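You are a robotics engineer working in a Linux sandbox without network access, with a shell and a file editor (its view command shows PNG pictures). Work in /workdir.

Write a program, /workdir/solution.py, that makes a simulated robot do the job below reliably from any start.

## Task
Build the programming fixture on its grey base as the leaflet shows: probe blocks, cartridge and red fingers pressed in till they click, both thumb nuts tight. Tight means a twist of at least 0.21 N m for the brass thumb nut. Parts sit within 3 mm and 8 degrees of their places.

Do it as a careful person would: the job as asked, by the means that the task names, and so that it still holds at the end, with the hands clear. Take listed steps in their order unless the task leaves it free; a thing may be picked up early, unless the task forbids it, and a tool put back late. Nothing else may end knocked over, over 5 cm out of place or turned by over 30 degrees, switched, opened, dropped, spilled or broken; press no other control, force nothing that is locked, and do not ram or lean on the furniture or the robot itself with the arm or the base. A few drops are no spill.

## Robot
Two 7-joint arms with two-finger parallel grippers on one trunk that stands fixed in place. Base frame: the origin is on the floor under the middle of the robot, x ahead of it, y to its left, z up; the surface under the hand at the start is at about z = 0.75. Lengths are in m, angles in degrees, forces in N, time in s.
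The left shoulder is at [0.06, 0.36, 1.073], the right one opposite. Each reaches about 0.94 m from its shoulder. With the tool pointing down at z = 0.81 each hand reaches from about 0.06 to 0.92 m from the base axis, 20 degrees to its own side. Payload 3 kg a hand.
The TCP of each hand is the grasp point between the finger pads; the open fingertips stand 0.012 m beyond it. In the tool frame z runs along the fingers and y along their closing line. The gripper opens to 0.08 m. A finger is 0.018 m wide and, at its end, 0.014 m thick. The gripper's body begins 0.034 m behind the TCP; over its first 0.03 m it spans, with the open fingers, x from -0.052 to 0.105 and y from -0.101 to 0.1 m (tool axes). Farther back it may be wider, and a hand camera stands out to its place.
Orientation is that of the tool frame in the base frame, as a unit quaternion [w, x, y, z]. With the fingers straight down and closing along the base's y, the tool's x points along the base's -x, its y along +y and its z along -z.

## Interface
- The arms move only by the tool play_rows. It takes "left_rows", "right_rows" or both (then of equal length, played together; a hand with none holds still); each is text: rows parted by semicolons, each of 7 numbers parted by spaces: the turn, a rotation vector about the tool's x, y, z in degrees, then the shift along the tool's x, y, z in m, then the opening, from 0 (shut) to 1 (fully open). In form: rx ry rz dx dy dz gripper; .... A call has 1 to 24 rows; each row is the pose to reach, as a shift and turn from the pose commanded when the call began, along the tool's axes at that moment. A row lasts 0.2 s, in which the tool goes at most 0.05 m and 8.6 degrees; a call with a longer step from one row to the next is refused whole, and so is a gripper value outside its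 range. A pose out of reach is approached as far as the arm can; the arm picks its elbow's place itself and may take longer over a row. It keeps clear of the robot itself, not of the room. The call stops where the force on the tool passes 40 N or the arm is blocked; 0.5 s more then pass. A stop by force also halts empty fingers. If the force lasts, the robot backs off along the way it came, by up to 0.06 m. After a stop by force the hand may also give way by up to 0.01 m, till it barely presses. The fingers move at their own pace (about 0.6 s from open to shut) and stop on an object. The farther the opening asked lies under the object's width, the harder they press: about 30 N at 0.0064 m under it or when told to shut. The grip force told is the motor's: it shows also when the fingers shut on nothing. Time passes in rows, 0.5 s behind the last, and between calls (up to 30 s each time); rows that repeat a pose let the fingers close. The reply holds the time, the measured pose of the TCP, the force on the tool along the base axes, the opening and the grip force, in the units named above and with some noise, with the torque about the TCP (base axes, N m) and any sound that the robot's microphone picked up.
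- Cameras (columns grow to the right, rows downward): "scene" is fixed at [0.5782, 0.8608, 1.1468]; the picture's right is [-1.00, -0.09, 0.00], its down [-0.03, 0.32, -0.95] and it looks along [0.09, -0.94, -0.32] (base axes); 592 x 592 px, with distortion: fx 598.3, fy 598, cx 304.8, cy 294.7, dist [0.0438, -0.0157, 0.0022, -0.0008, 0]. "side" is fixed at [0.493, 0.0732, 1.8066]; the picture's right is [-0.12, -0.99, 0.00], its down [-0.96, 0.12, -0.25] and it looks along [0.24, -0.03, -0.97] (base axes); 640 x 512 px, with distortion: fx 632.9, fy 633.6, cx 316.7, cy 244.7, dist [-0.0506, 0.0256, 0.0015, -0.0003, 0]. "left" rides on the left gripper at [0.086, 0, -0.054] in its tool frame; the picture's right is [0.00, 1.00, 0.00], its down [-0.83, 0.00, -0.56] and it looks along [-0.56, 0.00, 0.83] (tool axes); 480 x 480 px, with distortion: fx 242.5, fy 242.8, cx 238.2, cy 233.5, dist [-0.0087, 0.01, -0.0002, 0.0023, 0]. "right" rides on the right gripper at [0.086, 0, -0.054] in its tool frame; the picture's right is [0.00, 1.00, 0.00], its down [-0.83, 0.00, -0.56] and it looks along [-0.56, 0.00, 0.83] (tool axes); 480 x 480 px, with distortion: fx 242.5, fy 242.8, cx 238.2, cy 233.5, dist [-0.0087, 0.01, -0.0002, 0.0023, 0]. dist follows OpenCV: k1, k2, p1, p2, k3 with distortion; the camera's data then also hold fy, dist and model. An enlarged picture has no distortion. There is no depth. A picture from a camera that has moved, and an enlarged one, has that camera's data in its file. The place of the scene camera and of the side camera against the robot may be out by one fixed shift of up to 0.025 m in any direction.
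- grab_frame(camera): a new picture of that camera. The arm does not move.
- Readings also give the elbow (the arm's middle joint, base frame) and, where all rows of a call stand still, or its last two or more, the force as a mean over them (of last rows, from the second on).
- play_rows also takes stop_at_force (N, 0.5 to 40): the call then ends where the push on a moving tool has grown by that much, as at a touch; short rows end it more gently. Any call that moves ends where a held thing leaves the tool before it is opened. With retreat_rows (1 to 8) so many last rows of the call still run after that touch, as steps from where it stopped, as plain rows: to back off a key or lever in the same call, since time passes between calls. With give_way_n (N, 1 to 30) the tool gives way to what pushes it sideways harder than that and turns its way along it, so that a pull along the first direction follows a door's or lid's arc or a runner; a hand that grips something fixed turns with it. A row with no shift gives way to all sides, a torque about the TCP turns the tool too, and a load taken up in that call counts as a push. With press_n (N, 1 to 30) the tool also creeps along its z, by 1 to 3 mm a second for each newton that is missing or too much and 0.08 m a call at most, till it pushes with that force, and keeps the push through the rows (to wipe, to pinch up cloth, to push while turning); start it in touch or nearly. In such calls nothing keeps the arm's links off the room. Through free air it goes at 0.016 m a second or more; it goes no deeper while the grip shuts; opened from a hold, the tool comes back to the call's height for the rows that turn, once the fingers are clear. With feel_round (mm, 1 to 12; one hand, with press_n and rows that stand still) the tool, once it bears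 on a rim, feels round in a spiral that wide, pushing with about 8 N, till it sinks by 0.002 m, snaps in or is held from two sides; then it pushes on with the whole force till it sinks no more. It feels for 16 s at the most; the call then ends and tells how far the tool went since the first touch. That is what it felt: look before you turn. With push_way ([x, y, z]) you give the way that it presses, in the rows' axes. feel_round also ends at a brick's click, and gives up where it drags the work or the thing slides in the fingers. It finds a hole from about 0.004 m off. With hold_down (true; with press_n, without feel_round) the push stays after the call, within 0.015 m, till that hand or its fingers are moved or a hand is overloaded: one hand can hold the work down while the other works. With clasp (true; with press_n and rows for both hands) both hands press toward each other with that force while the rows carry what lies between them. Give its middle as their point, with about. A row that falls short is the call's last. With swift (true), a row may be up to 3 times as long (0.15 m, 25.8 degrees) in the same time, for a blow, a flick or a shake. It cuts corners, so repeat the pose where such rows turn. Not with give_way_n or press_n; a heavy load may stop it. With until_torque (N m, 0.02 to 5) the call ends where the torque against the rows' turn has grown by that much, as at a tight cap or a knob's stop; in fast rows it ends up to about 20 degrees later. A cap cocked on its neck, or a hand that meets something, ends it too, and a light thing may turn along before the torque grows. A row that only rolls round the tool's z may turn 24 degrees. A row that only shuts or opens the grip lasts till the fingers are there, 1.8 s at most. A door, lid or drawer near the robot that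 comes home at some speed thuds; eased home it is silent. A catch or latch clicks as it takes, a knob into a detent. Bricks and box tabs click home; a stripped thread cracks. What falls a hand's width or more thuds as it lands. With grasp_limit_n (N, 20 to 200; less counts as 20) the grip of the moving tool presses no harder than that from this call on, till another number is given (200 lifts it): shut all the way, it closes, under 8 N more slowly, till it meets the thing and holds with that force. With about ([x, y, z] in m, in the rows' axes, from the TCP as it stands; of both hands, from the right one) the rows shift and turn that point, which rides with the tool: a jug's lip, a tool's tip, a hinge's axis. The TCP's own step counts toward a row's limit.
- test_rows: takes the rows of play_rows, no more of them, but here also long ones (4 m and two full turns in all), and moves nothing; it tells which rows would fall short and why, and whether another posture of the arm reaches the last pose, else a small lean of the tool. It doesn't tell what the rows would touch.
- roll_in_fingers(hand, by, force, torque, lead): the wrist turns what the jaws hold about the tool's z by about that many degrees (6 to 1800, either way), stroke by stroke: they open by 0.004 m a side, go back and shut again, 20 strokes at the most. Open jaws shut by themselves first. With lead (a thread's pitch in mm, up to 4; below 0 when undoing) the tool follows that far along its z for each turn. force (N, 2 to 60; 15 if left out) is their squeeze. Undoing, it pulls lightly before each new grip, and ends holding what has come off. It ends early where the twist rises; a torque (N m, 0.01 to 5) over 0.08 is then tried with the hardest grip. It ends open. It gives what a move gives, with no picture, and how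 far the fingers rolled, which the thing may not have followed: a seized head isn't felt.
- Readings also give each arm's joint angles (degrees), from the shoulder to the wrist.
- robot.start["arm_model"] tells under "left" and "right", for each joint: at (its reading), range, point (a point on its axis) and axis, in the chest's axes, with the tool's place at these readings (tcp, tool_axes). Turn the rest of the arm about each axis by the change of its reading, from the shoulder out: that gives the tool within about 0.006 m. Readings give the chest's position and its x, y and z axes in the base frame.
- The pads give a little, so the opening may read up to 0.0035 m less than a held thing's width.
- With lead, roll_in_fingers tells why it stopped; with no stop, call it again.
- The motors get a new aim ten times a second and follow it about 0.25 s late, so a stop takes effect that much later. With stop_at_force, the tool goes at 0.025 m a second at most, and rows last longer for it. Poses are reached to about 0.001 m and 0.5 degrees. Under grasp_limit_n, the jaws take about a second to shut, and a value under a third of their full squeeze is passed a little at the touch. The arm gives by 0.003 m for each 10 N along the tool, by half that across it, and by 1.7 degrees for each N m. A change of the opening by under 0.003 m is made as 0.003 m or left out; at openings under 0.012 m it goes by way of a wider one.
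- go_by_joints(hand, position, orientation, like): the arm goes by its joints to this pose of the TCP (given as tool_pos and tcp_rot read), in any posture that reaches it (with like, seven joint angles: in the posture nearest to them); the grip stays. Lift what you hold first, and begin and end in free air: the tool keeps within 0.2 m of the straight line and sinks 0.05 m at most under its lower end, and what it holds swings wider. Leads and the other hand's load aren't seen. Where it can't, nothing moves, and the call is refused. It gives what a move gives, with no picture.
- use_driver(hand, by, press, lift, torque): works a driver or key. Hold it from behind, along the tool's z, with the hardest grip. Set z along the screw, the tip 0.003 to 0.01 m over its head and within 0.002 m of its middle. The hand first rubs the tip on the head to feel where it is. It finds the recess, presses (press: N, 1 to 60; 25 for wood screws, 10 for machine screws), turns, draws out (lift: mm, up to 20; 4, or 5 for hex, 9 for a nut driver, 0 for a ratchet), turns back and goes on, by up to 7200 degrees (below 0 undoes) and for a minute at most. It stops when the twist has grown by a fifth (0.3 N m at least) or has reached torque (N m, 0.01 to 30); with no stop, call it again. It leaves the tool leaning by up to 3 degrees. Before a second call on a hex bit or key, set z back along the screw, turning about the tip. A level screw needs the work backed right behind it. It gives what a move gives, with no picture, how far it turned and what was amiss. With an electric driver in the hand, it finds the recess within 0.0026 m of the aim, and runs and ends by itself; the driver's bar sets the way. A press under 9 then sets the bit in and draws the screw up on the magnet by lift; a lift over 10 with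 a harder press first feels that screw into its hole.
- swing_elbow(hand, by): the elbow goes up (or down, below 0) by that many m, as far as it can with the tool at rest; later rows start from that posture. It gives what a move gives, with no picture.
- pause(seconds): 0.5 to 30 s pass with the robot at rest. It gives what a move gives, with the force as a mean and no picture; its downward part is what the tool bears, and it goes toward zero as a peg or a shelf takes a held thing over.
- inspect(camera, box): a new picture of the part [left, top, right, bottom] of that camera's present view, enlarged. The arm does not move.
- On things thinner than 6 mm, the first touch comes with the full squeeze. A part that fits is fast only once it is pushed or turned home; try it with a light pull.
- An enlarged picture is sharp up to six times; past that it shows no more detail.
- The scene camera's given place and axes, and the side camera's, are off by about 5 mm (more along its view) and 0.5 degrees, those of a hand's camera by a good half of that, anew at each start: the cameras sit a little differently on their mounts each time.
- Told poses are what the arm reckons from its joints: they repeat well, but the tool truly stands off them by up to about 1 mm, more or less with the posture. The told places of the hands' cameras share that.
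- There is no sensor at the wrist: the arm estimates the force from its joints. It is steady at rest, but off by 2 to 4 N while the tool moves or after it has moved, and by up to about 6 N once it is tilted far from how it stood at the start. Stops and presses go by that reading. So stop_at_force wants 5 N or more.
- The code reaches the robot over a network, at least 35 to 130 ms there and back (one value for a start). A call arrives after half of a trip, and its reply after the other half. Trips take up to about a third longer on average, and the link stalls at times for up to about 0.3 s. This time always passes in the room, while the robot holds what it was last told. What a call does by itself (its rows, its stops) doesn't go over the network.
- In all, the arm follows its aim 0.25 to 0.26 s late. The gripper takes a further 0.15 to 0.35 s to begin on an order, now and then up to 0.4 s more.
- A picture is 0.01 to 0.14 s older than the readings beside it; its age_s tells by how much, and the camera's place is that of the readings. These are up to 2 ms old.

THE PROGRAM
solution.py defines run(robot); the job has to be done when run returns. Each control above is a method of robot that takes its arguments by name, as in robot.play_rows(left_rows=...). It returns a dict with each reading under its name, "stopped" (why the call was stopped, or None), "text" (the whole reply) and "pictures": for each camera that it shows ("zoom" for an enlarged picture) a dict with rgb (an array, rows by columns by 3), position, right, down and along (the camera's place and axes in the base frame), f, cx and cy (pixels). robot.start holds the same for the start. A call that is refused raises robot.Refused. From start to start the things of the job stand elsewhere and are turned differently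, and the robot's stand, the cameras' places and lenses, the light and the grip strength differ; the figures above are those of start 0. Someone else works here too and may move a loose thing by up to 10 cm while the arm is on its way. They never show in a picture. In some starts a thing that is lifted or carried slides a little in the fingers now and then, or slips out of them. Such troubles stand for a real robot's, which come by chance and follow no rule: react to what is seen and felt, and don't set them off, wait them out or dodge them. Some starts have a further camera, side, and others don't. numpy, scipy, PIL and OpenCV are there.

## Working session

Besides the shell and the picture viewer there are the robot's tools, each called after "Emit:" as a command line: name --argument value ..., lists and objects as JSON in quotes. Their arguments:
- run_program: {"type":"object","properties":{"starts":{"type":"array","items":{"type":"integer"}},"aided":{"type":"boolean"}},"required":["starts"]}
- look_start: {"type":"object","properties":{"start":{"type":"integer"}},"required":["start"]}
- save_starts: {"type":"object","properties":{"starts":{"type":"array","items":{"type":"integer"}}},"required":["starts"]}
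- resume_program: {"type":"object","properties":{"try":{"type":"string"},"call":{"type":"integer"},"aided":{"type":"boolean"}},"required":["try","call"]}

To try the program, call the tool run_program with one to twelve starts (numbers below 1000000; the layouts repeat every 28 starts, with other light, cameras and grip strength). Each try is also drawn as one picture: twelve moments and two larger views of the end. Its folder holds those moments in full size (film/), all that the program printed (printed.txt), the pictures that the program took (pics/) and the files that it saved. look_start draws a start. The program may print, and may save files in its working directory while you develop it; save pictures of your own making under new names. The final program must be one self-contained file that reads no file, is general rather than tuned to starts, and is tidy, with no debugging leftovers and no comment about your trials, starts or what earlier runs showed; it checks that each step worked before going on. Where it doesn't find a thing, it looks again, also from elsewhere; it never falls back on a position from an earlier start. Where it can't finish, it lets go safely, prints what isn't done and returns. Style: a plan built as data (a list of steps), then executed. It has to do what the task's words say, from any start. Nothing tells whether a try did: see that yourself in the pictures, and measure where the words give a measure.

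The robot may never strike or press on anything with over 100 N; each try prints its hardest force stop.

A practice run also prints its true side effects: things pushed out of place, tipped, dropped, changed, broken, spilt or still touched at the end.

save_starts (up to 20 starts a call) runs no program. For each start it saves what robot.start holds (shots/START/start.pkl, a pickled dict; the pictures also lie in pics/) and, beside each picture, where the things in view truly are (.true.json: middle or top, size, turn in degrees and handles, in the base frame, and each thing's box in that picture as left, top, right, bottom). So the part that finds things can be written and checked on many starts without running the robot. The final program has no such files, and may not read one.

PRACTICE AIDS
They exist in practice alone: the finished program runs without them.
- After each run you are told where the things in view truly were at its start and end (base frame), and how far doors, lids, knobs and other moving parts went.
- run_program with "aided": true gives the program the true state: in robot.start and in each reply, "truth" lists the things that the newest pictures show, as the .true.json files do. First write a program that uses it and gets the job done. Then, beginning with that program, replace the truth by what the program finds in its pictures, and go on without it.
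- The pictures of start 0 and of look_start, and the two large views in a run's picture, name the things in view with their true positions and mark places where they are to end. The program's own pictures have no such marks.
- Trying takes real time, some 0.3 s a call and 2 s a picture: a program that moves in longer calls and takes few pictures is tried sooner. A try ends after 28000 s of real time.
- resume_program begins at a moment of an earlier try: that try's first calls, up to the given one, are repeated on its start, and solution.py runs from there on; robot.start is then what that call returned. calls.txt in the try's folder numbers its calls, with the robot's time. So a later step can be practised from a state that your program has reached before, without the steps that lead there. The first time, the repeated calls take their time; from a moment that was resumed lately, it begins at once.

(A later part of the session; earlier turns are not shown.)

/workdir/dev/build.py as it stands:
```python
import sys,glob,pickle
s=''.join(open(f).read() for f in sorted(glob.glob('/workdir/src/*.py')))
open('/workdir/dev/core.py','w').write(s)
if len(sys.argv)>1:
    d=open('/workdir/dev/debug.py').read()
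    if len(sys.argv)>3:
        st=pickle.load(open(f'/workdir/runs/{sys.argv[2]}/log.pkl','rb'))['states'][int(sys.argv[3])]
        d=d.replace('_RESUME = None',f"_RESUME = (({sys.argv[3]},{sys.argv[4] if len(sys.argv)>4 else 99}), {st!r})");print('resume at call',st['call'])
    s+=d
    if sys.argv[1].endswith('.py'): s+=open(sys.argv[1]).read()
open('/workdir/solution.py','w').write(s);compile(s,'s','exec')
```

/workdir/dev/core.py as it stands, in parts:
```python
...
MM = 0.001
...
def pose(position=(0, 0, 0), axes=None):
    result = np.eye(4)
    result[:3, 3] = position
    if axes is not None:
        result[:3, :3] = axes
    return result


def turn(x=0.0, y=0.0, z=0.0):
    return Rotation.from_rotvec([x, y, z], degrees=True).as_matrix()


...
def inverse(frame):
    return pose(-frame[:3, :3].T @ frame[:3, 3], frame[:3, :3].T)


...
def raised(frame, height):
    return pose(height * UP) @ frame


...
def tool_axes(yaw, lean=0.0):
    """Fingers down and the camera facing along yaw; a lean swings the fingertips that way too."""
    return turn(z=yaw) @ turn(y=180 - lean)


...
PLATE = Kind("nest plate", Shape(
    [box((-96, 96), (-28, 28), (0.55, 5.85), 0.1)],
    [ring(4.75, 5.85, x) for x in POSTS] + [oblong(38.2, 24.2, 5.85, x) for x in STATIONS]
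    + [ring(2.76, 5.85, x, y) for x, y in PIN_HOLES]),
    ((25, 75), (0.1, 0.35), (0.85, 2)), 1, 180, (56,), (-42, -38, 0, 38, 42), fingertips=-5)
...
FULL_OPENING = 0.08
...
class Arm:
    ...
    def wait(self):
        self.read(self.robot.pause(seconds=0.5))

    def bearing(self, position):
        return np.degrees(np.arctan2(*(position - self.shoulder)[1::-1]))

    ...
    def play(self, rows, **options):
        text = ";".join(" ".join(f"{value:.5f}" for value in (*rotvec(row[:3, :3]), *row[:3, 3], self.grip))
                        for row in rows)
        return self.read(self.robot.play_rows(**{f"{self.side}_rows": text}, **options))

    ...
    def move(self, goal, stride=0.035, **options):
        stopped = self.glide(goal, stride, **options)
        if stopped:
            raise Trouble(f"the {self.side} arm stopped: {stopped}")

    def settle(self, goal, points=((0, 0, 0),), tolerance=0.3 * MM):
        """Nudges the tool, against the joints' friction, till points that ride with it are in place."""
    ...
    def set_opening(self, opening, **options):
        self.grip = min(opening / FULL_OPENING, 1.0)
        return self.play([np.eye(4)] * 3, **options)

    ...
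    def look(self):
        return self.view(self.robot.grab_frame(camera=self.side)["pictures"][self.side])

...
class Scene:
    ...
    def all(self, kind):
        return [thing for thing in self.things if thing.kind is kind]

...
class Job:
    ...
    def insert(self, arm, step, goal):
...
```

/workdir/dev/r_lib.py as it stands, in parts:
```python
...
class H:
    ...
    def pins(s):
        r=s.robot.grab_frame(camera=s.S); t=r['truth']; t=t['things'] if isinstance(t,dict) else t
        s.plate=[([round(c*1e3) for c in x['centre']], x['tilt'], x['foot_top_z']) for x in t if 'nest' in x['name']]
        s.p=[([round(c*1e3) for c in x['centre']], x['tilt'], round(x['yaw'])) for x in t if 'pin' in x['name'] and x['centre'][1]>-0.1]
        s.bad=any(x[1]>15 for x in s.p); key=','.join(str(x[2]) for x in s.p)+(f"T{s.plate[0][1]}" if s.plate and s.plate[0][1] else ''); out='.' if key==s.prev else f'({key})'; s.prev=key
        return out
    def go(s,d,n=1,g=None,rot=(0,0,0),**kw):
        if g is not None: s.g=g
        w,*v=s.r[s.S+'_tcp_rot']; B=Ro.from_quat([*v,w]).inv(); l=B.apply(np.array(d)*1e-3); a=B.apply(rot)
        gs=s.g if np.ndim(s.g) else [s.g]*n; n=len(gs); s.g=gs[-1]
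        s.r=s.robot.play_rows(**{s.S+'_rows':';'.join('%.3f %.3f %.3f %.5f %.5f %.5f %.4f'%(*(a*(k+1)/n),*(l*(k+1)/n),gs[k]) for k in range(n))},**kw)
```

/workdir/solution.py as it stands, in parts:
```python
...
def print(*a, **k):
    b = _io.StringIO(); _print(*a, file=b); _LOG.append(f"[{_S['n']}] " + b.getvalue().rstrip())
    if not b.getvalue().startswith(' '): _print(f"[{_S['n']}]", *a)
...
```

```bash
cd /workdir
cat dev/r_lib.py - > solution.py <<'EOF'
def run(robot):
    h=H(robot,g=0.0); out=[]; last=[None]
    def st():
        t=robot.grab_frame(camera='right')['truth']; t=t['things'] if isinstance(t,dict) else t
        f=lambda x:'%d,%d/%d'%(round(x['centre'][0]*1e3-770),round(x['centre'][1]*1e3-40),x['yaw'])
        k=' '.join(f(x) for x in t if 'white' in x['name'] or 'nest' in x['name'])+' n%d'%sum('pin' in x['name'] and x['tilt']<15 and x['centre'][1]>-.1 for x in t)
        r='.' if k==last[0] else '('+k+')'; last[0]=k; return r
    home=np.array([752,35,813.7]); h.go((home-h.P)*(1,1,0),6); h.go(home+(0,0,4)-h.P,8); out+=[st()]
    for k in range(60):
        h.go(home+(0,0,-1.5)-h.P,5)
        if k in (0,1,2): robot.pause(seconds=20)
        h.go((0,0,6),3); out+=[st()]
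    h.pins(); print(''.join(out),h.p)
EOF
```

```text
(no output)
```

Emit:
resume_program --try "019_start12" --call 578 --aided true

```text
start 12: the program ran to its end; ended at 873 s after 188 calls; force stops 0; side effects: none; picture: runs/031_start12/film.png
truly, at the start (base frame, m): cream nest plate middle [0.642, 0.371, 0.769], turned -94.0 degrees; orange pressure bar middle [0.747, 0.364, 0.77], turned -94.0 degrees; short white sleeve middle [0.842, 0.437, 0.761], turned -94.0 degrees; long black sleeve middle [0.839, 0.385, 0.766], turned -94.0 degrees; short white sleeve middle [0.836, 0.333, 0.761], turned -94.0 degrees; long black sleeve middle [0.832, 0.281, 0.766], turned -94.0 degrees; steel locating pin middle [0.825, -0.179, 0.782], turned -86.0 degrees; steel locating pin middle [0.828, -0.219, 0.782], turned -86.0 degrees; steel locating pin middle [0.83, -0.259, 0.782], turned -86.0 degrees; steel locating pin middle [0.833, -0.298, 0.782], turned -86.0 degrees; brown probe block middle [0.725, -0.147, 0.762], turned -75.0 degrees; red pressure finger middle [0.836, -0.338, 0.773], turned -86.0 degrees; brass thumb nut middle [0.677, -0.141, 0.757], turned -84.0 degrees; brown probe block middle [0.747, -0.287, 0.762], turned -94.0 degrees; red pressure finger middle [0.839, -0.378, 0.773], turned -86.0 degrees; brass thumb nut middle [0.588, -0.137, 0.757], turned -114.0 degrees
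truly, at the end (base frame, m): cream nest plate middle [0.771, 0.039, 0.797], turned -90.0 degrees; orange pressure bar middle [0.748, 0.364, 0.77], turned -94.0 degrees; short white sleeve middle [0.77, -0.042, 0.787], turned -106.0 degrees; long black sleeve middle [0.84, 0.385, 0.766], turned -94.0 degrees; short white sleeve middle [0.771, 0.122, 0.787], turned -109.0 degrees; long black sleeve middle [0.833, 0.281, 0.766], turned -94.0 degrees; steel locating pin middle [0.761, 0.082, 0.802], turned 91.0 degrees; steel locating pin middle [0.779, 0.065, 0.802], turned -58.0 degrees; steel locating pin middle [0.773, 0.018, 0.802], turned -130.0 degrees; steel locating pin middle [0.833, -0.298, 0.782], turned -86.0 degrees; brown probe block middle [0.77, 0.072, 0.793], turned -91.0 degrees; red pressure finger middle [0.836, -0.338, 0.773], turned -86.0 degrees; brass thumb nut middle [0.677, -0.141, 0.757], turned -84.0 degrees; brown probe block middle [0.77, 0.008, 0.793], turned -90.0 degrees; red pressure finger middle [0.839, -0.378, 0.773], turned -86.0 degrees; brass thumb nut middle [0.588, -0.137, 0.757], turned -114.0 degrees
(0,0/-90 0,-82/-103 -1,82/-112 n3)(0,0/-90 0,-82/-102 -1,82/-112 n3)(0,0/-90 0,-82/-102 0,82/-112 n3)(0,-1/-90 0,-82/-103 0,82/-110 n3)(0,0/-90 0,-82/-105 0,82/-109 n0)(0,0/-89 0,-82/-105 0,82/-109 n0)(0,-1/-90 0,-82/-105 0,82/-109 n0)(0,0/-90 0,-82/-105 0,82/-109 n0)(0,-1/-90 0,-82/-105 0,82/-109 n0)(1,-1/-90 0,-82/-105 0,82/-109 n0)(1,0/-90 0,-82/-105 0,82/-109 n0)(0,-1/-90 0,-82/-105 0,82/-109 n0)(1,-1/-90 0,-82/-105 0,82/-109 n0).(0,-1/-90 0,-82/-105 0,82/-109 n0)....(1,-1/-90 0,-82/-105 0,82/-109 n0).(0,-1/-90 0,-82/-105 0,82/-109 n0)..(1,-1/-90 0,-82/-105 0,82/-109 n0).(1,-1/-90 0,-82/-106 0,82/-109 n0)....(1,0/-90 0,-82/-106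 0,82/-109 n0)(1,0/-90 0,-82/-106 1,82/-109 n0)....(0,0/-90 0,-82/-106 1,82/-109 n0)(1,0/-90 0,-82/-106 1,82/-109 n0)(1,-1/-90 0,-82/-106 1,82/-109 n0).............(0,0/-90 0,-82/-106 1,82/-109 n0)(1,0/-90 0,-82/-106 1,82/-109 n0)(1,-1/-90 0,-82/-106 1,82/-109 n0)(1,0/-90 0,-82/-106 1,82/-109 n0)...(1,-1/-90 0,-82/-106 1,82/-109 n0) [([761, 82, 802], 95, 91), ([779, 65, 802], 94, -58), ([773, 18, 802], 90, -130)]
```

```bash
cd /workdir
cat > dev/x_hold.py <<'EOF'

_last = [None]
def _pins(arm):
    arm.look(); t = _S['truth']; t = t['things'] if isinstance(t, dict) else t
    p = [x for x in t if 'pin' in x['name'] and x['centre'][1] > -0.1]
    k = ','.join(str(round(x['yaw'])) for x in p) + ''.join(f"T{x['tilt']}" for x in t if 'nest' in x['name'] and x['tilt'])
    r = '' if k == _last[0] else f'({k})'; _last[0] = k
    return r, any(x['tilt'] > 15 for x in p)
def _hold(self):
    arm = self.arms['left']; plate = self.scene.all(PLATE)[0].frame
    axes = turn(y=4) @ tool_axes(90, -66); point = plate[:3, 3] + MM * np.array((-6, 84, 6))
    tool = pose(point - axes @ (-9 * MM, 20 * MM, 12 * MM), axes); arm.grip = 0.04 / FULL_OPENING
    arm.move(pose((0, 0.06, 0.12)) @ tool)
    arm.move(pose((0, 0.03, 0.01)) @ tool, 0.015); arm.settle(pose((0, 0.025, 0.004)) @ tool, tolerance=0.6 * MM); arm.move(raised(tool, 3 * MM), 3 * MM); arm.settle(raised(tool, 2 * MM), tolerance=0.5 * MM)
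    print(_pins(self.busy))
    way = turn(z=arm.bearing(arm.tool[:3, 3])) @ (-0.27, 0, -0.96)
    arm.play([np.eye(4)] * 6, press_n=5, push_way=(way @ arm.tool[:3, :3]).tolist())
    arm.play([np.eye(4)] * 8, press_n=20, push_way=(way @ arm.tool[:3, :3]).tolist())
    print('held', (arm.tool - tool)[:3, 3] / MM, arm.force, _pins(self.busy))
def _drop(self, arm, step, goal):
    _hold(self); out = []
    home = goal @ inverse(arm.held)
    acts = [('d', lambda: arm.move(raised(home, 3 * MM), MM)), ('O', lambda: arm.set_opening(0.0146)), ('c', lambda: (arm.move(home, MM), arm.set_opening(0))), ('u', lambda: arm.move(raised(arm.tool, 6 * MM), MM))]
    for k in range(100):
        tag, f = acts[k % 4]; f(); p, bad = _pins(arm); out.append(tag + p)
        if bad: break
    self.arms['left'].wait(); print(''.join(out), bad, self.arms['left'].force)
    raise SystemExit
Job.drop = _drop
_run0 = run
def run(robot):
    try: _run0(robot)
    except SystemExit: pass
EOF
python3 dev/build.py dev/x_hold.py 019_start12 9 9; python3 -c "
import sys; sys.path.insert(0,'dev')
from core import *
a=turn(y=4) @ tool_axes(90, -66); print((a@np.array([(-9,20,12),(-9,34,12),(-9,-20,12)]).T).T.round(1))"
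```

```text
resume at call 578
[[-20.9  -7.3 -11.7]
 [-34.8  -7.3 -10.7]
 [ 19.   -7.3 -14.5]]
```

```bash
cd /workdir && ls && wc src/*
```

```text
dev
pics
runs
shots
solution.py
src
start0
  154   691  5473 src/a_geometry.py
  110   820  5380 src/b_parts.py
  166  1127  8948 src/c_view.py
  157   894  7780 src/d_arm.py
  212  1170 10839 src/e_scene.py
   79   535  3747 src/f_grips.py
  360  2014 17794 src/g_job.py
 1238  7251 59961 total
```

```bash
cd /workdir && cat src/g_job.py
```

```text
# ---------------------------------------------------------------- the job

LOOKOUTS = (("right", 0.68, -0.16, 1.0, 0, -5), ("left", 0.70, 0.32, 1.0, 0, -8), ("right", 0.60, -0.28, 0.96, 0, 5),
            ("left", 0.60, 0.10, 1.0, 0, 0), ("right", 0.72, -0.30, 0.96, 50, 0), ("left", 0.72, 0.38, 0.96, -50, 0))
STANCES = ((0, 70, 18, 0.13), (0, 20, 18, 0.13), (0, -30, 18, 0.13), (0, -80, 18, 0.13), (0, -130, 18, 0.13),
           (0, -50, 14, 0.2), (0, 0, 33, 0.17), (0, 0, 12, 0.11), (60, -70, 30, 0.16), (-60, 0, 30, 0.14),
           (-60, -90, 30, 0.16), (0, -90, 45, 0.2), (0, -120, 30, 0.12), (0, -30, 12, 0.11))
NUDGES = [np.zeros(3)] + [turn(z=137.5 * k) @ ((0.35 + 0.08 * k) * MM, 0, 0) for k in range(1, 13)]
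FIXED = (0.02,) * 6
ON_POSTS = (0.003, 0.003, 1, 1, 1, 0.003)
ROCKING = (5, 0.01, 0.5, 1, 1, 0.5)
IN_GRIP = (0.5, 5, 0.5, 2, 0.5, 2)
ATTEMPTS = 7
TORQUE = 0.3
PITCH = 1.25 * MM


class Job:
    def __init__(self, robot):
        self.robot = robot
        self.arms = {side: Arm(robot, side) for side in ("right", "left")}
        self.scene = Scene()
        self.busy = None

    # ---- moving about

    def park(self, arm):
        self.travel(arm, pose(arm.shoulder + (0.38, 0.10 * arm.outward, -0.07), tool_axes(0)))

    def use(self, arm):
        """Gives an arm the table to itself."""
        if self.busy not in (None, arm):
            self.park(self.busy)
        self.busy = arm
        return arm

    def travel(self, arm, goal):
        """Goes to a pose by a level way that passes over everything."""
        start = arm.tool
        if norm((goal - start)[:2, 3]) < 4 * MM and norm(rotvec(goal[:3, :3].T @ start[:3, :3])) < 4:
            return arm.move(goal, 0.015)
        cloud = self.scene.cloud(arm.load)
        line = np.linspace(start[:2, 3], goal[:2, 3], 20)
        aside = norm(cloud[:, None, :2] - line).min(axis=1)
        hanging = [(fingers_at(FULL_OPENING)[0].corners, 0.06), (HAND_CORNERS, 0.13)]
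        if arm.load:
            corners = apply(arm.held, arm.load.kind.shape.corners)
            hanging.append((corners, norm(corners).max() + 0.015))
        level = max(cloud[aside < radius, 2].max(initial=self.scene.table) - (corners @ end[2, :3]).min() + 0.012
                    for corners, radius in hanging for end in (start, goal))
        if start[2, 3] < level - 3 * MM:
            arm.move(raised(start, level - start[2, 3]), 0.02)
        arm.move(raised(goal, max(level - goal[2, 3], 0)))
        if goal[2, 3] < level:
            arm.move(goal, 0.015)

    # ---- looking

    def search(self, kinds):
        for side, x, y, z, yaw, lean in LOOKOUTS:
            if not self.scene.missing(kinds):
                return
            arm = self.use(self.arms[side])
            arm.grip = 1.0
            self.travel(arm, pose((x, y, z), tool_axes(yaw, lean)))
            self.scene.survey(arm, kinds)

    def calibrate(self, arm):
        """Finds the errors of the arm's camera and joints, and the base, from all round its contacts."""
        contacts = apply(self.scene.all(BASE)[0].frame, np.vstack([CONTACTS, CONTACTS * (1, -1, 1)]))
        sightings = []
        for side, roll, lean, distance in STANCES:
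            point = contacts.mean(axis=0)
            axes = tool_axes(arm.bearing(point) - side * arm.outward, lean)
            arm.move(pose(point - distance * axes[:, 2], axes @ turn(z=-roll * arm.outward)))
            arm.wait()
            view = arm.look_at(contacts, 0.013)
            pixels = contact_pixels(view, contacts[0, 2])
            if pixels is not None:
                sightings.append(Sighting(view, pixels, arm.told, arm.joints))
                contacts = view.on_plane(pixels, contacts[0])
        solution = sightings and solve_arm(arm, sightings, self.scene.table)
        if not solution:
            raise Trouble("the base's contacts are not to be seen clearly")
        arm.mount, arm.joint_errors, base = solution
        return base

    def prepare(self):
        for arm in self.arms.values():
            self.park(arm)
        self.search([BASE])
        if self.scene.missing([BASE]):
            raise Trouble("the grey base is not to be found")
        frames = [self.calibrate(self.use(arm)) for arm in self.arms.values()]
        for arm, frame in zip(self.arms.values(), frames):
            arm.anchor = frames[0] @ inverse(frame)
            arm.wait()
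        self.scene.all(BASE)[0].frame, self.scene.table = frames[0], frames[0][2, 3]
        self.search(KINDS)

    def seat(self, step):
        return self.scene.all(step.onto)[0].frame @ pose(np.array(step.place) * MM)

    def check_load(self, arm):
        """Makes sure that the part is still in the fingers, and notes where it has slid to."""
        thing, shape = arm.load, arm.load.kind.shape
        if arm.opening < min(thing.kind.widths) * MM - 5 * MM:
            arm.load = None
            self.scene.forget(thing)
            raise Trouble(f"the {thing.kind.name} slipped out of the fingers")
        thing.frame = arm.tool @ arm.held
        view = self.scene.look_at(arm, thing, 10 * MM)
        _, unmoved = fit([view], shape, thing.frame, FIXED, reaches=(3,))
        fits = [fit([view], shape, thing.frame, IN_GRIP, pivot=arm.tool, reaches=(14, 9, 6, 4, 3))]
        if fits[0][1] < 0.85:
            guesses = [arm.tool @ pose(axes=turn(y=pitch)) @ arm.held for pitch in range(-45, 46, 3)]
            guess = match(view, shape, guesses, 8 * MM, np.cross(arm.tool[:3, 1], UP))
            fits.append(fit([view], shape, guess, IN_GRIP, pivot=arm.tool, reaches=(14, 9, 6, 4, 3)))
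        frame, share = max(fits, key=lambda result: result[1])
        if share > max(unmoved + 0.15, 0.5) or not thing.kind.period and share > max(unmoved - 0.02, 0.9):
            thing.frame, arm.held = frame, inverse(arm.tool) @ frame

    # ---- taking and setting down

    def pick(self, thing, transfer):
        arm, kind = self.use(transfer.arm), thing.kind
        arm.grip = (transfer.width + SPARE) / FULL_OPENING
        over = kind.shape.size[2] - kind.fingertips * MM
        self.travel(arm, raised(thing.frame @ transfer.grasp, over + 0.035))
        views = []
        for height in (over + 4 * MM, 1 * MM, 0):
            arm.wait()
            views = self.scene.measure(arm, thing, 5 * MM if not views else 2 * MM, views)
            if not views:
                self.scene.forget(thing)
                raise Trouble(f"the {kind.name} is no longer where it was")
            if height:
                arm.move(raised(thing.frame @ transfer.grasp, height), 5 * MM, stop_at_force=9)
        arm.settle(thing.frame @ transfer.grasp, tolerance=0.45 * MM)
        arm.set_opening(0)
        if abs(arm.opening - transfer.width + MM) > 3 * MM:
            arm.set_opening(arm.opening + SPARE)
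            self.scene.forget(thing)
            raise Trouble(f"the fingers missed the {kind.name}")
        self.scene.measure(arm, thing, MM)
        arm.load, arm.held = thing, inverse(arm.tool) @ thing.frame
        arm.move(raised(arm.tool, (kind.shank + 8) * MM), 4 * MM)
        self.check_load(arm)

    def hover(self, arm, goal, height):
        """Carries the part to a height over its goal."""
        self.travel(arm, raised(goal, height) @ inverse(arm.held))
        arm.wait()
        self.check_load(arm)

    def lower(self, arm, goal, rims, end):
        """Lowers the part past each rim to a height (mm) over its goal; where it catches, tries beside."""
        half = arm.load.kind.shape.size[0] / 2 if arm.load.kind.period else 0
        ends = np.unique([(-half, 0, 0), (half, 0, 0)], axis=0)
        stages = MM * np.array([*np.add(rims, 2.5), end - 0.5])
        for top, bottom in zip(stages, stages[1:]):
            for nudge in NUDGES:
                aim = pose(nudge + top * UP) @ goal @ inverse(arm.held)
                if not reachable(arm, raised(aim, bottom - top), self.scene.cloud(arm.load), self.scene.table):
                    raise Trouble(f"the {arm.load.kind.name} has turned too far in the fingers")
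                arm.settle(aim, apply(arm.held, ends), 0.2 * MM + half / 600)
                arm.glide(raised(arm.tool, aim[2, 3] - arm.tool[2, 3] + bottom - top), 1.2 * MM, stop_at_force=7)
                self.check_load(arm)
                height = apply(arm.load.frame, ends)[:, 2].max() - goal[2, 3]
                print("   height", round(height / MM, 1), "of", round(bottom / MM, 1), "nudge", nudge / MM, "off", (arm.load.frame - goal)[:2, 3] / MM)
                if height < bottom + 2.2 * MM:
                    break
                arm.move(raised(arm.tool, 2 * MM))
            else:
                raise Trouble(f"the {arm.load.kind.name} does not go down into its place")

    def release(self, arm, frame):
        arm.set_opening(min(arm.opening, max(arm.load.kind.widths) * MM) + SPARE)
        arm.load.frame, arm.load = frame, None
        arm.move(raised(arm.tool, 0.045), 0.01)
        arm.wait()

    def set_down(self, arm, goal):
        rim = arm.load.kind.shank + 1
        self.hover(arm, goal, (rim + 12) * MM)
        self.lower(arm, goal, (rim,), 0)
        self.release(arm, goal)

    # ---- fitting

    def aim(self, arm, step, goal):
        """The step's place as the arm sees it from close by, with the part turned as in the goal."""
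        if step.onto is not BASE:
            holder = self.scene.all(step.onto)[0]
            self.travel(arm, raised(goal, (step.rims[0] + 50) * MM) @ inverse(arm.held))
            arm.wait()
            view = self.scene.look_at(arm, holder, 0.06, goal[:3, 3] + step.rims[0] * MM * UP)
            guess = match(view, holder.kind.shape, [holder.frame], 2 * MM)
            frame, share = fit([view], holder.kind.shape, guess, ON_POSTS, reaches=(14, 9, 6, 4, 3))
            if share < 0.5:
                raise Trouble(f"the {holder.kind.name} is not in its place")
            holder.frame = frame
        seat = self.seat(step)
        spin = yaw_of(goal) - yaw_of(seat)
        return seat @ pose(axes=turn(z=spin - wrap(spin, step.kind.period) if step.kind.period else spin))

    def enter(self, arm, step, goal):
        self.hover(arm, goal, (step.rims[0] + 12) * MM)
        self.lower(arm, goal, step.rims, step.end)

    def tipped(self, arm, plate):
        """Whether the plate, which rocks on its sleeves, is being pushed down on one side."""
        view = self.scene.look_at(arm, plate, 6 * MM)
        guesses = [plate.frame @ turned_about(np.array([0, -9 * MM * np.sign(angle), 0]), turn(x=angle))
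                   for angle in (0, -4, 4, -9, 9)]
        fits = [fit([view], plate.kind.shape, guess, ROCKING, pivot=plate.frame) for guess in guesses]
        return tilt_of(max(fits, key=lambda result: result[1])[0]) > 2.5

    def drop(self, arm, step, goal):
        """Hangs a pin in its hole without bearing on the plate, whose rocking would fling the others out."""
        for nudge in NUDGES:
            if not self.tipped(arm, self.scene.all(step.onto)[0]):
                return arm.move(raised(arm.tool, -3 * MM), MM)
            arm.move(raised(arm.tool, 6 * MM), MM)
            self.enter(arm, step, pose(nudge) @ self.aim(arm, step, goal))
        raise Trouble(f"the {arm.load.kind.name} does not find its hole")

    def press(self, arm):
        """Presses the part in till it clicks, and eases off. The push leans inward, since the arm gives outward."""
        for force in (27, 30, 30):
            way = turn(z=arm.bearing(arm.tool[:3, 3])) @ (-0.27, 0, -0.96)
            for push in (force, 5):
                arm.play([np.eye(4)] * 10, press_n=push, push_way=(way @ arm.tool[:3, :3]).tolist())
            if arm.clicked:
                return
            arm.set_opening(arm.opening + SPARE)
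            arm.set_opening(0)
        raise Trouble(f"the {arm.load.kind.name} does not click in")

    def screw(self, arm, goal):
        """Runs the nut down its post, stroke by stroke, till three short strokes have met the full twist."""
        opening, lowest = arm.opening + SPARE + 2 * MM, goal[2, 3] + arm.held[2, 3]
        height, stops = arm.tool[2, 3], 0
        for _ in range(24):
            arm.set_opening(opening)
            start = pose((*goal[:2, 3], height), tool_axes(arm.bearing(goal[:3, 3]) - 40 * arm.outward + 120))
            arm.move(start)
            arm.settle(start, tolerance=0.5 * MM)
            arm.set_opening(0)
            angle = 60 if stops else 240
            sink = min(PITCH * angle / 360, height - lowest)
            rows = [pose((0, 0, share * sink), turn(z=share * angle)) for share in np.linspace(0, 1, 13)[1:]]
            stopped = arm.play(rows, until_torque=TORQUE if stops else TORQUE + 0.1)["stopped"]
            height -= sink
            stops += "torque" in str(stopped) and height < lowest + MM
            if stops > 3:
                return True
        return False

    def confirm(self, arm, step, thing):
        """Looks whether the part sits in its place; if not, notes where it hangs or that it is lost."""
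        goal, shape = thing.frame, thing.kind.shape
        view = self.scene.look_at(arm, thing, 6 * MM)
        thing.frame, share = fit([view], shape, match(view, shape, [goal], 2 * MM), (0.1, 0.1, 1, 1, 1, 0.3))
        miss = norm(apply(thing.frame, shape.corners) - apply(goal, shape.corners)).max()
        print("   confirm", round(share, 2), round(miss / MM, 2))
        if step.finish == "press":
            thing.frame = goal
            return
        if share > 0.45 and miss < 2.2 * MM:
            thing.frame = goal
            return
        heights = np.arange(0, step.rims[0] + 2, 2) * MM
        view = self.scene.look_at(arm, thing, 6 * MM, apply(goal, shape.corners) + heights[[0, -1], None, None] * UP)
        guess = match(view, shape, [raised(goal, height) for height in heights], 2 * MM)
        thing.frame, share = fit([view], shape, guess, (3, 3, 1, 1, 1, 3), reaches=(14, 9, 6, 4, 3))
        if share < 0.5:
            self.scene.forget(thing)
        raise Trouble(f"the {thing.kind.name} does not sit in its place")

    def insert(self, arm, step, goal):
        thing, arm.clicked = arm.load, False
        goal = self.aim(arm, step, goal)
        self.enter(arm, step, goal)
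        if step.finish == "press":
            self.press(arm)
        if step.finish == "drop":
            self.drop(arm, step, goal)
        tight = step.finish != "screw" or self.screw(arm, goal)
        self.release(arm, goal)
        self.confirm(arm, step, thing)
        if step.finish == "press" and not arm.clicked:
            raise Trouble(f"the {thing.kind.name} has popped out again")
        if not tight:
            raise Trouble(f"the {thing.kind.name} does not get tight")
        thing.step = step

    def route(self, step):
        """The loose part and the transfers, by way of the table if need be, that suit a step best."""
        scene, options = self.scene, []
        loose = [thing for thing in scene.all(step.kind) if not thing.step]
        if not loose:
            raise Trouble(f"no {step.kind.name} is to be found")
        base, seat = scene.all(BASE)[0], self.seat(step)
        last = dict(upright=step.finish == "screw", height=step.end * MM * (step.finish == "slide"))
        for thing in [thing for thing in loose if base.covers(thing.middle)] or loose:
            cloud = scene.cloud(thing)
            options += [(thing, [best_transfer(arm, step.kind, thing.frame, seat, cloud, scene.table, **last)])
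                        for arm in self.arms.values()]
            if not step.kind.shank and step.kind.shape.size.max() < 0.1:
                spots = [base.frame @ pose((x, y, 0)) for x in np.arange(-0.04, 0.11, 0.02) for y in (-0.13, -0.15, -0.17)]
                spot = max(spots, key=lambda spot: norm(cloud[:, :2] - spot[:2, 3]).min())
                for giver, taker in itertools.permutations(self.arms.values()):
                    options.append((thing, [
                        best_transfer(giver, step.kind, thing.frame, spot, cloud, scene.table),
                        best_transfer(taker, step.kind, spot, seat, cloud, scene.table, **last)]))
        thing, transfers = min(options, key=lambda option: sum(transfer.cost + 3 for transfer in option[1]))
        if any(np.isinf(transfer.cost) for transfer in transfers):
            raise Trouble(f"no hand can bring the {step.kind.name} to its place")
        return thing, transfers

    def put_back(self, arm, origin):
        """Returns a part that is still in the fingers to where it was taken from."""
        try:
            arm.set_opening(0)
            self.check_load(arm)
            self.set_down(arm, origin)
        except Trouble as trouble:
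            print(trouble)
            if arm.load:
                arm.glide(raised(arm.tool, -0.12), 3 * MM, stop_at_force=7)
                self.scene.forget(arm.load)
                self.release(arm, origin)

    def carry_out(self, step):
        for attempt in range(ATTEMPTS):
            try:
                self.search([step.kind])
                thing, (transfer, *later) = self.route(step)
                origin = thing.frame
                self.pick(thing, transfer)
                if not later:
                    return self.insert(transfer.arm, step, transfer.goal)
                self.set_down(transfer.arm, transfer.goal)
            except Trouble as trouble:
                print(trouble)
                if self.busy.load:
                    self.put_back(self.busy, origin)
        raise Trouble("gave up")


def run(robot):
    job = Job(robot)
    try:
        job.prepare()
        for step in PLAN:
            job.carry_out(step)
    except Trouble as trouble:
        print(trouble)
    job.park(job.busy)
```

```bash
cd /workdir && cat dev/x_hold.py; cat dev/x_drops.py; cat dev/build.py
```

```text
_last = [None]
def _pins(arm):
    arm.look(); t = _S['truth']; t = t['things'] if isinstance(t, dict) else t
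    p = [x for x in t if 'pin' in x['name'] and x['centre'][1] > -0.1]
    k = ','.join(str(round(x['yaw'])) for x in p) + ''.join(f"T{x['tilt']}" for x in t if 'nest' in x['name'] and x['tilt'])
    r = '' if k == _last[0] else f'({k})'; _last[0] = k
    return r, any(x['tilt'] > 15 for x in p)
def _hold(self):
    arm = self.arms['left']; plate = self.scene.all(PLATE)[0].frame
    axes = turn(y=4) @ tool_axes(90, -66); point = plate[:3, 3] + MM * np.array((-6, 84, 6))
    tool = pose(point - axes @ (-9 * MM, 20 * MM, 12 * MM), axes); arm.grip = 0.04 / FULL_OPENING
    arm.move(pose((0, 0.06, 0.12)) @ tool)
    arm.move(pose((0, 0.03, 0.01)) @ tool, 0.015); arm.settle(pose((0, 0.025, 0.004)) @ tool, tolerance=0.6 * MM); arm.move(raised(tool, 3 * MM), 3 * MM); arm.settle(raised(tool, 2 * MM), tolerance=0.5 * MM)
    print(_pins(self.busy))
    way = turn(z=arm.bearing(arm.tool[:3, 3])) @ (-0.27, 0, -0.96)
    arm.play([np.eye(4)] * 6, press_n=5, push_way=(way @ arm.tool[:3, :3]).tolist())
    arm.play([np.eye(4)] * 8, press_n=20, push_way=(way @ arm.tool[:3, :3]).tolist())
    print('held', (arm.tool - tool)[:3, 3] / MM, arm.force, _pins(self.busy))
def _drop(self, arm, step, goal):
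    _hold(self); out = []
    home = goal @ inverse(arm.held)
    acts = [('d', lambda: arm.move(raised(home, 3 * MM), MM)), ('O', lambda: arm.set_opening(0.0146)), ('c', lambda: (arm.move(home, MM), arm.set_opening(0))), ('u', lambda: arm.move(raised(arm.tool, 6 * MM), MM))]
    for k in range(100):
        tag, f = acts[k % 4]; f(); p, bad = _pins(arm); out.append(tag + p)
        if bad: break
    self.arms['left'].wait(); print(''.join(out), bad, self.arms['left'].force)
    raise SystemExit
Job.drop = _drop
_run0 = run
def run(robot):
    try: _run0(robot)
    except SystemExit: pass

def _pins(arm):
    arm.look(); t = _S['truth']; t = t['things'] if isinstance(t, dict) else t
    p = [x for x in t if 'pin' in x['name'] and x['centre'][1] > -0.1]
    return ','.join(str(round(x['yaw'])) for x in p) + ''.join(f"T{x['tilt']}" for x in t if 'nest' in x['name'] and x['tilt']), any(x['tilt'] > 15 for x in p)
_drop0 = Job.drop
def _drop(self, arm, step, goal):
    _drop0(self, arm, step, goal); home = goal @ inverse(arm.held); out = []; last = None
    for k in range(15 if step is PLAN[9] else 1):
        if k: arm.move(home, MM); arm.set_opening(0); arm.move(raised(arm.tool, 3 * MM), MM)
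        arm.set_opening(0.0146); p, bad = _pins(arm); out.append('.' if p == last else p); last = p
        if bad: break
    if bad or k:
        print('step', PLAN.index(step), 'cycles', k + 1, 'bad', bad, *out); raise SystemExit
Job.drop = _drop
_run0 = run
def run(robot):
    try: _run0(robot)
    except SystemExit: pass
import sys,glob,pickle
s=''.join(open(f).read() for f in sorted(glob.glob('/workdir/src/*.py')))
open('/workdir/dev/core.py','w').write(s)
if len(sys.argv)>1:
    d=open('/workdir/dev/debug.py').read()
    if len(sys.argv)>3:
        st=pickle.load(open(f'/workdir/runs/{sys.argv[2]}/log.pkl','rb'))['states'][int(sys.argv[3])]
        d=d.replace('_RESUME = None',f"_RESUME = (({sys.argv[3]},{sys.argv[4] if len(sys.argv)>4 else 99}), {st!r})");print('resume at call',st['call'])
    s+=d
    if sys.argv[1].endswith('.py'): s+=open(sys.argv[1]).read()
open('/workdir/solution.py','w').write(s);compile(s,'s','exec')
```

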